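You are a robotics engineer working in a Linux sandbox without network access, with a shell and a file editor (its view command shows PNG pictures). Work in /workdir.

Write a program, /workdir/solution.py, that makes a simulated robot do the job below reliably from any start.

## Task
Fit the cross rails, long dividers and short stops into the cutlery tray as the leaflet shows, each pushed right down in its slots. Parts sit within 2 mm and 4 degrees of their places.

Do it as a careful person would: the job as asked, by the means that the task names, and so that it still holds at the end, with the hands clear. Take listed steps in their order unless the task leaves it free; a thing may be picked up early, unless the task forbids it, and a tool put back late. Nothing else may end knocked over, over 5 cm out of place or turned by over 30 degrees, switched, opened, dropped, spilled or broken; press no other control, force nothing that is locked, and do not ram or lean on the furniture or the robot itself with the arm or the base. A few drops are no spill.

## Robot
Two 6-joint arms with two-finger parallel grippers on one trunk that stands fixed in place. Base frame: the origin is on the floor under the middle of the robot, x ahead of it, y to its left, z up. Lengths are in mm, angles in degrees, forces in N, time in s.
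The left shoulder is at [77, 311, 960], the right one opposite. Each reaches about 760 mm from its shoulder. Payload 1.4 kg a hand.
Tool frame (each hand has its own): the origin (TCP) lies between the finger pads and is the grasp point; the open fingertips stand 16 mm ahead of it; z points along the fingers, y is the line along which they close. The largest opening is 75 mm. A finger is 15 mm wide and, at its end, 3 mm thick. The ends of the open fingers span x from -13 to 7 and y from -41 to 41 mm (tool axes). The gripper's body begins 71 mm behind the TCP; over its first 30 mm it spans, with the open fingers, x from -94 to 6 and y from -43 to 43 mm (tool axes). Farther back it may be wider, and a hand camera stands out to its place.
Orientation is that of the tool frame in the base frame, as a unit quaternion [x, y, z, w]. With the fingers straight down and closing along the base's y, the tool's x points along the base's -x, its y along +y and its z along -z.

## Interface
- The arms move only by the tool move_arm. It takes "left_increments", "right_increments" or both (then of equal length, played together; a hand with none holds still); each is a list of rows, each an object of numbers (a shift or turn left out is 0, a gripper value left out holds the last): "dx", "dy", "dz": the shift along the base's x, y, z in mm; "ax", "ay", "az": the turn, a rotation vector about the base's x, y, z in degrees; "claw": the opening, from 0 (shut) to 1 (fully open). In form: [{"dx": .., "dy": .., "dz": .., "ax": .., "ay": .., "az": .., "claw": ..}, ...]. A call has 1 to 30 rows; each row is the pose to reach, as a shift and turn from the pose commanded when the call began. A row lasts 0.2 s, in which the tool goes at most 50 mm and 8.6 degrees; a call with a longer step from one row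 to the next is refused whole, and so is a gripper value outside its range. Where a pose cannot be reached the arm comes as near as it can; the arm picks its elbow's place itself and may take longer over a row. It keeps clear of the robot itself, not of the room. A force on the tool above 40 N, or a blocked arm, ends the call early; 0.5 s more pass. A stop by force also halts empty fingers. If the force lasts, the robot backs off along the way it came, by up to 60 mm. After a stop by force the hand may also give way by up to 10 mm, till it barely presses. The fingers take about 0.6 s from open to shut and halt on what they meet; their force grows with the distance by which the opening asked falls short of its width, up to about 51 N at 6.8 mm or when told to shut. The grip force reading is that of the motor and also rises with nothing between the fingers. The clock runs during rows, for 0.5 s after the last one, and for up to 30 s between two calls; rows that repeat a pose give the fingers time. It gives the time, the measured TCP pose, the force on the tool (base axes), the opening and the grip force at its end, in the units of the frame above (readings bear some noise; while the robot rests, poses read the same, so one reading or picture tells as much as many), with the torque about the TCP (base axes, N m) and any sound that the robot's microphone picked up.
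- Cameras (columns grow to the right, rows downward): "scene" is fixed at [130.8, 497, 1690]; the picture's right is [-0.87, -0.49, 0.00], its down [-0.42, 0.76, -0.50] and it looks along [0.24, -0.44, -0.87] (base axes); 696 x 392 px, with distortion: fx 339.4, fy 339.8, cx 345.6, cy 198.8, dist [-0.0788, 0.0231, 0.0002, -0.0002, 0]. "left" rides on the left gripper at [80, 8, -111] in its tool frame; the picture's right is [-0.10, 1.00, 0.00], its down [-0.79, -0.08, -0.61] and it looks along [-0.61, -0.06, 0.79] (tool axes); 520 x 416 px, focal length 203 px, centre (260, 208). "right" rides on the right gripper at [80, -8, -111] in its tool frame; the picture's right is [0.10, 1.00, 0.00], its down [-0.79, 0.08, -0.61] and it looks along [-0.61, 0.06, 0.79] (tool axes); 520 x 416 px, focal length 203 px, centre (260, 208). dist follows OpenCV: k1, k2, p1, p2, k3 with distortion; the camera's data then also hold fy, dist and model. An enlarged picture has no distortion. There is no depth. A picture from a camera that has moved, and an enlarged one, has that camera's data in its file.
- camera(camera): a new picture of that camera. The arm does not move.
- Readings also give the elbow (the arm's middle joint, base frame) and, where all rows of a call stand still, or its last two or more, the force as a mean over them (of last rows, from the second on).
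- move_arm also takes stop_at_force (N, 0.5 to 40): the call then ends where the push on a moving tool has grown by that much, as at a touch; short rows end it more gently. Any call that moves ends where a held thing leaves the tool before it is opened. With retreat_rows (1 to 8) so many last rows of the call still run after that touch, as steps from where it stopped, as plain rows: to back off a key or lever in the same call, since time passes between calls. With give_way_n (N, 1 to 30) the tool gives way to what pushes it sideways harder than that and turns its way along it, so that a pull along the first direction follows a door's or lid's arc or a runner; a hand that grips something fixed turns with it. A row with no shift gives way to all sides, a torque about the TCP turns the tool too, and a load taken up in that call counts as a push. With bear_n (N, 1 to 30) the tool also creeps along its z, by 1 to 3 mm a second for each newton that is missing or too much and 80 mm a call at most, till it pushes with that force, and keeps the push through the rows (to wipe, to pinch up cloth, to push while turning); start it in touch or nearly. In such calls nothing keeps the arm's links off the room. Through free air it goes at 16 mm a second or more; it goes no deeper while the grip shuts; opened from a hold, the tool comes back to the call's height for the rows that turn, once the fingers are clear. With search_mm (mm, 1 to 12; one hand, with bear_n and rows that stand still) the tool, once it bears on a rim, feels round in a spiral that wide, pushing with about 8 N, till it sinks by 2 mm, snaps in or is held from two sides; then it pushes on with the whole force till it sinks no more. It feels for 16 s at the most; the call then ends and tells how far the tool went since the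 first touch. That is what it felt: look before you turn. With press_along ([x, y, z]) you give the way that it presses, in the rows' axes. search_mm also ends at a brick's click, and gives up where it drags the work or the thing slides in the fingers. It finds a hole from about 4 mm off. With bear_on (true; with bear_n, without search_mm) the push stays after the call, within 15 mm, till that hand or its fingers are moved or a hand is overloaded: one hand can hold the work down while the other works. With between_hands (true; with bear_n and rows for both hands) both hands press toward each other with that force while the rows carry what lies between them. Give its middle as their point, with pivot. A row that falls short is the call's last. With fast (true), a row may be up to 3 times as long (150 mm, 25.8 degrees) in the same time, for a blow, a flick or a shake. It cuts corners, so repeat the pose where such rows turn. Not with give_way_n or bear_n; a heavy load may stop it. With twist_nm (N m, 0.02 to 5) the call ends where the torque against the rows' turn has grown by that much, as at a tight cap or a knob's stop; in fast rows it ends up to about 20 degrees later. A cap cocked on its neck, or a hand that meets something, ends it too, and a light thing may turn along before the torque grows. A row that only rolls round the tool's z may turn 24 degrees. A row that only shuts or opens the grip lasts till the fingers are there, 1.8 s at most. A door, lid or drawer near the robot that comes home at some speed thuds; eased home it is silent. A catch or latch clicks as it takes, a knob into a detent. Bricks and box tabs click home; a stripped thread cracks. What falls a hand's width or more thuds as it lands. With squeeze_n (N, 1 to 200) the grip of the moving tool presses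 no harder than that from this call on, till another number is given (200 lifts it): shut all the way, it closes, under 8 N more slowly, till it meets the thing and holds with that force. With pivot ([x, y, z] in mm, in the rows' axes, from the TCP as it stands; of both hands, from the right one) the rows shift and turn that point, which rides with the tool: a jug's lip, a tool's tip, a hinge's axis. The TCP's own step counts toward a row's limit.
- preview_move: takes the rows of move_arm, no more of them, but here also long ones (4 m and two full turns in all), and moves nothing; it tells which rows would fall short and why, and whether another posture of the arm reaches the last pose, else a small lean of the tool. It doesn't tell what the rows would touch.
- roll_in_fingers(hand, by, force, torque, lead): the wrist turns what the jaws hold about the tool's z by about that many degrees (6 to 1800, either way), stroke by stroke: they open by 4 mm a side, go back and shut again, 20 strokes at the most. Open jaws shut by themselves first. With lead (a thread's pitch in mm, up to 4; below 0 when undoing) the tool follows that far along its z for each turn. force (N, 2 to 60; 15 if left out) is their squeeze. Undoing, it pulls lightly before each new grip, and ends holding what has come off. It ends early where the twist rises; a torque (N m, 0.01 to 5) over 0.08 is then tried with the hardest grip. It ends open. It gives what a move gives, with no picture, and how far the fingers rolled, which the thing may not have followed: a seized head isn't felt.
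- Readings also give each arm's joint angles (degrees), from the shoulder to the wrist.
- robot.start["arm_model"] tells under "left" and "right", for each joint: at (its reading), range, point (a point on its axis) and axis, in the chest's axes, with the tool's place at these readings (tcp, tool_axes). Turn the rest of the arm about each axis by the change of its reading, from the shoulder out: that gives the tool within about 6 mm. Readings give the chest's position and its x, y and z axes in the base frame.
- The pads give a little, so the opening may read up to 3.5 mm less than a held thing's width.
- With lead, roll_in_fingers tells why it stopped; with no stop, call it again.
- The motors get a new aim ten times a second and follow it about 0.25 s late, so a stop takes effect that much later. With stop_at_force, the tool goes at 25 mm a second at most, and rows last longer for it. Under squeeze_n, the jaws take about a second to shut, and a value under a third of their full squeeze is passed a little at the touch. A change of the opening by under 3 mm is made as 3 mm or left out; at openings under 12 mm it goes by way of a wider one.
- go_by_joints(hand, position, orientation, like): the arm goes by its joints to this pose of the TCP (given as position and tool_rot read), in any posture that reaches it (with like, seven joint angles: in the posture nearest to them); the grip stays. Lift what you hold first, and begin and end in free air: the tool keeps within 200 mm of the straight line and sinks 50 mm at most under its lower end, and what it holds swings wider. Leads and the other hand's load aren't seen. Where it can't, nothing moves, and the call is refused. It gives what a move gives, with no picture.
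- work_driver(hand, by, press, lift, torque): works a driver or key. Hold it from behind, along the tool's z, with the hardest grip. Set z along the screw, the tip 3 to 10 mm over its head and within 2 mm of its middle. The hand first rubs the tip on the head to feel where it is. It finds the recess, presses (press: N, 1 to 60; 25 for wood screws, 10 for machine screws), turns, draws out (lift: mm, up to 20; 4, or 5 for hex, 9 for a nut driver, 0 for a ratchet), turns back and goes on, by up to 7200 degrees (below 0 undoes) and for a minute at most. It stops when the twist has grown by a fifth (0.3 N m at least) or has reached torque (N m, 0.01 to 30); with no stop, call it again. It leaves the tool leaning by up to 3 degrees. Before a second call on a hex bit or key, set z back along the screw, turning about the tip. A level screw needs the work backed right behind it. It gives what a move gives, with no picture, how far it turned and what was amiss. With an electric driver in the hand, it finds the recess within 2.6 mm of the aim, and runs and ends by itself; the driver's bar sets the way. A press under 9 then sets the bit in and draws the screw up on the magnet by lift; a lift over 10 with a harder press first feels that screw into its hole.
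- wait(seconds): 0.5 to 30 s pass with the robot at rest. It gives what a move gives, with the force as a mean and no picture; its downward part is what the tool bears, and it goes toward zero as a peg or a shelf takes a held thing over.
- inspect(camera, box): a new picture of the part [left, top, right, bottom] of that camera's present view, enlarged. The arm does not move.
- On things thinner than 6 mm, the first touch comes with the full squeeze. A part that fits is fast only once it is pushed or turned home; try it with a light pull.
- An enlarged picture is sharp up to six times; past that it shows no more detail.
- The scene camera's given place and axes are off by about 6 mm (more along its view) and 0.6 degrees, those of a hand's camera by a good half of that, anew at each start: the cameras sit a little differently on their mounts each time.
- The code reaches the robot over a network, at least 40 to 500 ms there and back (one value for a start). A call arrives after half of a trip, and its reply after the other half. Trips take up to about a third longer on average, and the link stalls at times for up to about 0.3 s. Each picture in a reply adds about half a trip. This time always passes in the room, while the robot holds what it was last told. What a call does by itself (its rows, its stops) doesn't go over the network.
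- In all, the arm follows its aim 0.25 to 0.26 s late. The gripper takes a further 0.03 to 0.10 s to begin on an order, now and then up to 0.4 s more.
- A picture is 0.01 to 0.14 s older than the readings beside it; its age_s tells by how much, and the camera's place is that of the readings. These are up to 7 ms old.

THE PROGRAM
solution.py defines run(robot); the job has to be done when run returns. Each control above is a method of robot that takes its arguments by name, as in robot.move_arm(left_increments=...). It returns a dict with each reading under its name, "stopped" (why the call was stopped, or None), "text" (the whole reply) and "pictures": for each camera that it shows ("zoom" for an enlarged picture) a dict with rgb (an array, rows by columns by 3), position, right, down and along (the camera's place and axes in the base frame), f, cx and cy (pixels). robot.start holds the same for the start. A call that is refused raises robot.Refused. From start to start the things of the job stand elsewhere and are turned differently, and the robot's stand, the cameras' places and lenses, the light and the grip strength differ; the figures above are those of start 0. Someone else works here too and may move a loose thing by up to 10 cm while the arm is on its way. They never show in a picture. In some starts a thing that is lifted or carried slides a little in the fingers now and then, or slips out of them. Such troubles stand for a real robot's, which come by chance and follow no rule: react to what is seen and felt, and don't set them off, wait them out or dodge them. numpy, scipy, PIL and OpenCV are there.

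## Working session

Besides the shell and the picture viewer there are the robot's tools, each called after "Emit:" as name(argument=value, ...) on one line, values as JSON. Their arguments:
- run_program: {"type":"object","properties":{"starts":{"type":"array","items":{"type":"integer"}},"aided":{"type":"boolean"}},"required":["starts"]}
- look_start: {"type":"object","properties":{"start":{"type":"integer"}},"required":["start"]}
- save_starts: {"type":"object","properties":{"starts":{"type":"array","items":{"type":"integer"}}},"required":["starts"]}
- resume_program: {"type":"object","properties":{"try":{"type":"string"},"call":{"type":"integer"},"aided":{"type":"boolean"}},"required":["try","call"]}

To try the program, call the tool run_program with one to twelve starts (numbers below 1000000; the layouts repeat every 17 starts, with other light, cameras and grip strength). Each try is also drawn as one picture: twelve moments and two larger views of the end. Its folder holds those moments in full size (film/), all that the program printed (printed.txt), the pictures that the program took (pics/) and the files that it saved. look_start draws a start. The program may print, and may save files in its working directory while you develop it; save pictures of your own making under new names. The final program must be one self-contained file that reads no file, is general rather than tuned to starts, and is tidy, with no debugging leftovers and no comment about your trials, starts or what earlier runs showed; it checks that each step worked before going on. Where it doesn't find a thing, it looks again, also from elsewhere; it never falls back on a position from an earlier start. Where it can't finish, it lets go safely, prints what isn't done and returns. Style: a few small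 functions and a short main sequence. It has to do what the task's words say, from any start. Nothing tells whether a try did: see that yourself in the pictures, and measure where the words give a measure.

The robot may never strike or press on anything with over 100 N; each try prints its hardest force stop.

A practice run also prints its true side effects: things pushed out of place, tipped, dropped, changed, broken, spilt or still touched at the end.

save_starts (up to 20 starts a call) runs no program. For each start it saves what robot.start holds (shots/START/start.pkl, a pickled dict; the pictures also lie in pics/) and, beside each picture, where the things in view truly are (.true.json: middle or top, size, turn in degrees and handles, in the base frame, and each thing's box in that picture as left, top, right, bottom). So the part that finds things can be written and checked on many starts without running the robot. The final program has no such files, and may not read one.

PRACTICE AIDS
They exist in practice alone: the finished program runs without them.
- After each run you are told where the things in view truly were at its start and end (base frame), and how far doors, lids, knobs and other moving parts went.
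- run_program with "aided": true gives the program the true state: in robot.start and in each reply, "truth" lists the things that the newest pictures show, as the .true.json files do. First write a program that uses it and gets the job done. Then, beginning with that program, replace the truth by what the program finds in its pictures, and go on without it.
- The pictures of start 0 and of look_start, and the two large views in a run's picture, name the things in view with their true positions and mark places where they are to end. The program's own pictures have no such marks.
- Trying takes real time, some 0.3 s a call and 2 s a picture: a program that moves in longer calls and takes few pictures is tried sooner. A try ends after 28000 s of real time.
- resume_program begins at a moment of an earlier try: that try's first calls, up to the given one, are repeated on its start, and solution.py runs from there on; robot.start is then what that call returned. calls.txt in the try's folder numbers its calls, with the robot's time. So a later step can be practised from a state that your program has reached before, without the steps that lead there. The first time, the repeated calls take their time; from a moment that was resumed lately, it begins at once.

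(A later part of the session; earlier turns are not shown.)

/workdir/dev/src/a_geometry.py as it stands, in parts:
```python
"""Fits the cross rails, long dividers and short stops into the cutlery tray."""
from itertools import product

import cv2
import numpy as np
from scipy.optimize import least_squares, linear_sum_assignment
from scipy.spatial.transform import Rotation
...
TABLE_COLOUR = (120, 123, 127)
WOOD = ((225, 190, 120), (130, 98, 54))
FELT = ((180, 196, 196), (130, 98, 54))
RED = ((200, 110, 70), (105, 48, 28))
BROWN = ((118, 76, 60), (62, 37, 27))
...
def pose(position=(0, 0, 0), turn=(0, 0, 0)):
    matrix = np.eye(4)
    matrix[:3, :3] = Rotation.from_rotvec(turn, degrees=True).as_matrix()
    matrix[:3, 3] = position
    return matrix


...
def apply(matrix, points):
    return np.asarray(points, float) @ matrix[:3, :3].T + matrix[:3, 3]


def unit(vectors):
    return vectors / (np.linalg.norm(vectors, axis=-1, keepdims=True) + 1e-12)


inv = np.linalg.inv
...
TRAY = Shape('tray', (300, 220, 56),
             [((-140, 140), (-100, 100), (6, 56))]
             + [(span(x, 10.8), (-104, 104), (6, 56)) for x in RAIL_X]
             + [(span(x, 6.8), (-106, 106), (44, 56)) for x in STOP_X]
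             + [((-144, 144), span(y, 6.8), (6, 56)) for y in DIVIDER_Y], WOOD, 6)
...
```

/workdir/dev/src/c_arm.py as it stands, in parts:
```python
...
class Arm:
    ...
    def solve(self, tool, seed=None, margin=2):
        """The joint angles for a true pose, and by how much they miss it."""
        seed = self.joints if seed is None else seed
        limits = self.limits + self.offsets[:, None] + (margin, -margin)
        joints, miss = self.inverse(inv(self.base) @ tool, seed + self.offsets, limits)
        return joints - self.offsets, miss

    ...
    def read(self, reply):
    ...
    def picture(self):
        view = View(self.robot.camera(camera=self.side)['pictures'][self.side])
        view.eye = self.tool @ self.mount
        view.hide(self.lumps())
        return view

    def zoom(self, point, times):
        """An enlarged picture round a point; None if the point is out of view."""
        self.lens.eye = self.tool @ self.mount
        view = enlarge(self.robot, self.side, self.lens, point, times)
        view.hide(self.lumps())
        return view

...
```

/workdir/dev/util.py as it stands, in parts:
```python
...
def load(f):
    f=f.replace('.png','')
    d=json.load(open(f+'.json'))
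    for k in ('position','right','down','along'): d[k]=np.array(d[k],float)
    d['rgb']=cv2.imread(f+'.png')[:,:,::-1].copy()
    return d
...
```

```bash
cd /workdir/dev; cp -r src /tmp/src_v1; cat > src/b_vision.py <<'E'
class View:
    """A picture with its lens; eye is the pose of the camera (x right, y down, z ahead)."""

    def __init__(self, picture, eye):
        self.rgb, self.eye = picture['rgb'].astype(np.float32), eye
        self.soft = np.log(cv2.GaussianBlur(self.rgb, (0, 0), 1.3) + 15)
        self.focal, self.centre = picture['f'], np.array([picture['cx'], picture['cy']]) - 0.5
        self.size = np.array(self.rgb.shape[1::-1])
        self.free = np.ones(self.rgb.shape[:2], np.uint8)

    def project(self, points):
        local = apply(inv(self.eye), points)
        return local[..., :2] / np.maximum(local[..., 2:], 1) * self.focal + self.centre

    def inside(self, pixels, margin=3):
        columns, rows = np.moveaxis(np.clip(pixels, 0, self.size - 1).astype(int), -1, 0)
        return ((pixels > margin) & (pixels < self.size - 1 - margin)).all(-1) & (self.free[rows, columns] > 0)

    def hide(self, lumps):
        """Leave out what lies behind these convex lumps of the robot."""
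        for lump in lumps:
            lump = lump[apply(inv(self.eye), lump)[:, 2] > 25]
            if len(lump) > 2:
                hull = cv2.convexHull(self.project(lump).astype(np.int32))
                cv2.fillConvexPoly(self.free, hull, 0)
                cv2.polylines(self.free, [hull], True, 0, 5)
        return self


Edges = namedtuple('Edges', 'view points normals steps weights')


def sample(image, pixels):
    pixels = pixels.astype(np.float32)
    return cv2.remap(image, pixels[..., 0], pixels[..., 1], cv2.INTER_LINEAR, borderMode=cv2.BORDER_REPLICATE)


def cast(origin, targets, things):
    """For rays through the targets: how far they get (1 at the target) and the colour that they meet."""
    reach = np.full(len(targets), np.inf)
    colour = np.tile(np.array(TABLE_COLOUR, float), (len(targets), 1))
    for thing in things:
        back = inv(thing.pose)
        start = apply(back, origin)
        rays = apply(back, targets) - start + 1e-9
        ends = ((thing.shape.boxes - start)[:, :, :, None] / rays.T).astype(np.float32)
        entries, leave = np.minimum(ends[:, 0], ends[:, 1]), np.maximum(ends[:, 0], ends[:, 1]).min(1)
        enter = entries.max(1)
        enter = np.where((enter < leave) & (enter > 0), enter, np.inf)
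        first, index = enter.argmin(0), np.arange(len(targets))
        distance = enter[first, index]
        top = np.abs(thing.pose[2, entries[first, :, index].argmax(1)]) > 0.7
        shade = np.where(top[:, None], *thing.shape.colours)
        if thing.shape is TRAY:
            shade[top & (start[2] + np.minimum(distance, 9) * rays[:, 2] < 7)] = FELT
        nearer = distance < reach
        reach[nearer], colour[nearer] = distance[nearer], shade[nearer]
    return reach, colour


def visible_edges(view, movers, things):
    """Edge points of the movers that the view shows, their normals in the picture and the colour step across.

    Their weights favour the short edges, which alone tell where a long part lies lengthwise."""
    points = np.vstack([apply(m.pose, m.shape.points) for m in movers])
    tangents = np.vstack([m.shape.tangents @ m.pose[:3, :3].T for m in movers])
    origin = view.eye[:3, 3]
    keep = view.inside(view.project(points)) & (np.abs((unit(points - origin) * tangents).sum(1)) < 0.97)
    points, tangents = points[keep], tangents[keep]
    distance = np.linalg.norm(points - origin, axis=1)
    keep = cast(origin, points, things)[0] > 1 - 0.5 / distance
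    points, tangents, distance = points[keep], tangents[keep], distance[keep]
    aside = unit(np.cross(tangents, points - origin)) * np.maximum(0.6, 1.2 * distance / view.focal)[:, None]
    step = np.log(cast(origin, points + aside, things)[1] / cast(origin, points - aside, things)[1])
    keep = np.linalg.norm(step, axis=1) > 0.3
    points, tangents, aside, step = points[keep], tangents[keep], aside[keep], step[keep]
    pixels = view.project(points)
    normals = unit(view.project(points + 0.1 * tangents) - pixels)[:, ::-1] * (1, -1)
    normals *= np.sign(((view.project(points + aside) - pixels) * normals).sum(1, keepdims=True))
    lengthwise = np.abs(tangents @ movers[0].pose[:3, 0]) > 0.7
    weights = (np.where(lengthwise, lengthwise.sum(), (~lengthwise).sum()) + 10) ** -0.5
    return Edges(view, points, normals, unit(step), weights)


def find_edges(view, pixels, normals, steps, reach):
    """How far along each normal the expected colour step lies, and how clear it is (0 to 1)."""
    offsets = np.arange(-reach - 2, reach + 2.01, 0.5)
    line = pixels[:, None] + offsets[:, None] * normals[:, None]
    along = (normals[:, ::-1] * (1, -1))[:, None]
    colours = sum(sample(view.rgb, line + shift * along) for shift in (-1.5, 0, 1.5)) / 3
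    rise = colours[:, 4:] + colours[:, 3:-1] - colours[:, 1:-3] - colours[:, :-4]
    level = colours.mean(1, keepdims=True) + 15
    rise = (rise / level * steps[:, None]).sum(-1)
    before, here, after = rise[:, :-2], rise[:, 1:-1], rise[:, 2:]
    offsets = offsets[3:-3]
    clear = np.where((here >= before) & (here > after), np.clip(here / 0.5, 0, 2), 0)
    best = (np.sqrt(clear) * np.exp(-(offsets / (reach + 1)) ** 2)).argmax(1)
    before, here, after, clear = (a[np.arange(len(best)), best] for a in (before, here, after, clear))
    fraction = np.clip((before - after) / (2 * np.minimum(before - 2 * here + after, -1e-9)), -1, 1)
    return offsets[best] + 0.5 * fraction, np.clip(clear * 1.3 - 0.3, 0, 1)


def fit_edges(edges, frame, start, spread, reaches=(5, 3, 2)):
    """The share of the edges that fit, and the motion that lays them on the pictures'.

    It is sought from start on; start and its likely error, spread, are shifts and turns in the given frame."""
    state, prior = np.array(start, float), np.diag(1 / np.array(spread, float) ** 2)
    nudges = [frame @ pose(*np.split(0.01 * e, 2)) @ inv(frame) for e in np.eye(6)]
    for reach in reaches:
        slopes, gaps, clear = [], [], []
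        for view, points, normals, steps, _ in edges:
            points = apply(frame @ pose(state[:3], state[3:]) @ inv(frame), points)
            pixels = view.project(points)
            gap, weight = find_edges(view, pixels, normals, steps, reach)
            slopes.append(np.transpose([((view.project(apply(n, points)) - pixels) * normals).sum(1) / 0.01 for n in nudges]))
            gaps.append(gap)
            clear.append(weight * view.inside(pixels))
        slopes, gaps, clear = np.vstack(slopes), np.concatenate(gaps), np.concatenate(clear)
        change = np.zeros(6)
        for scale in np.geomspace(reach, max(0.5, reach / 5), 6):
            weight = clear / (1 + ((gaps - slopes @ change) / scale) ** 2) ** 2 / (2 * scale) ** 2
            normal = (slopes.T * weight) @ slopes + prior
            change = np.linalg.solve(normal, (slopes.T * weight) @ gaps - prior @ (state - start))
        state += change
    fits = (np.abs(gaps - slopes @ change) < 1.2) & (clear > 0.1)
    return np.average(fits, weights=np.concatenate([edge.weights for edge in edges])), frame @ pose(state[:3], state[3:]) @ inv(frame)


def likely_starts(edges, frame, reach, stride, count=4):
    """The shifts and turns of a lattice in the given frame at which the edges come closest to the pictures'."""
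    lattice = np.stack(np.meshgrid(*[np.arange(-(r // s), r // s + 1) * s for r, s in zip(reach, stride)], indexing='ij'), -1)
    starts = lattice.reshape(-1, 6)
    turns = Rotation.from_rotvec(starts[:, 3:], degrees=True).as_matrix()
    score = np.zeros(len(starts))
    for view, points, normals, steps, weights in edges:
        chosen = np.searchsorted(weights.cumsum(), np.linspace(0, 0.999, min(160, len(points))) * weights.sum())
        pixels = view.project(apply(frame, apply(inv(frame), points[chosen]) @ turns.transpose(0, 2, 1) + starts[:, None, :3]))
        aside = 1.7 * normals[chosen]
        rise = ((sample(view.soft, pixels + aside) - sample(view.soft, pixels - aside)) * steps[chosen]).sum(-1)
        score += (np.clip(rise, -0.1, 0.35) * view.inside(pixels)).mean(1) * weights.sum()
    peaks = np.flatnonzero(score == maximum_filter(score.reshape(lattice.shape[:-1]), 3).ravel())
    return list(starts[peaks[np.argsort(-score[peaks])[:count]]])


def match(views, movers, things, frame, spread, reach=None, stride=None):
    """The share of the movers' edges that fit the views, and the motion that takes the movers there."""
    edges = [edge for edge in (visible_edges(view, movers, things) for view in views) if len(edge.points) > 3]
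    if sum(len(edge.points) for edge in edges) < 15:
        return 0.0, np.eye(4)
    starts = [np.zeros(6)] + (likely_starts(edges, frame, reach, stride) if reach else [])
    return max((fit_edges(edges, frame, start, spread) for start in starts), key=lambda fit: fit[0])
E
python3 - <<'E'
import re
p='src/a_geometry.py'; s=open(p).read()
s=s.replace("from itertools import product\n","from collections import namedtuple\nfrom itertools import product\n")
s=s.replace("from scipy.optimize","from scipy.ndimage import maximum_filter\nfrom scipy.optimize")
s=s.replace("FELT = ((180, 196, 196), (130, 98, 54))\n","FELT = (160, 172, 168)\n")
open(p,'w').write(s)
E
python3 - <<'E'
import json,glob
print(json.load(open(sorted(glob.glob('/workdir/runs/010_start5/pics/*zoom.json'))[0])))
import pickle
for i in (0,1,2,3,4,5):
    s=pickle.load(open(f'/workdir/shots/{i}/start.pkl','rb'))
    print({k:v for k,v in s['pictures']['left'].items() if k in('f','fy','cx','cy','dist','model')}, s['pictures']['left']['rgb'].shape)
E
```

```text
{'position': [370.7, -72.4, 948.0], 'right': [-0.9928, -0.1203, -0.001], 'down': [-0.0955, 0.7825, 0.6152], 'along': [-0.0733, 0.6108, -0.7883], 'f': 406.5, 'cx': 250.0, 'cy': 306.0, 'age_s': 0.031}
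{'f': 203.3, 'cx': 260.0, 'cy': 208.0} (416, 520, 3)
{'f': 203.3, 'cx': 260.0, 'cy': 208.0} (416, 520, 3)
{'f': 203.3, 'cx': 260.0, 'cy': 208.0} (416, 520, 3)
{'f': 203.3, 'cx': 260.0, 'cy': 208.0} (416, 520, 3)
{'f': 203.3, 'cx': 260.0, 'cy': 208.0} (416, 520, 3)
{'f': 203.3, 'cx': 260.0, 'cy': 208.0} (416, 520, 3)
```

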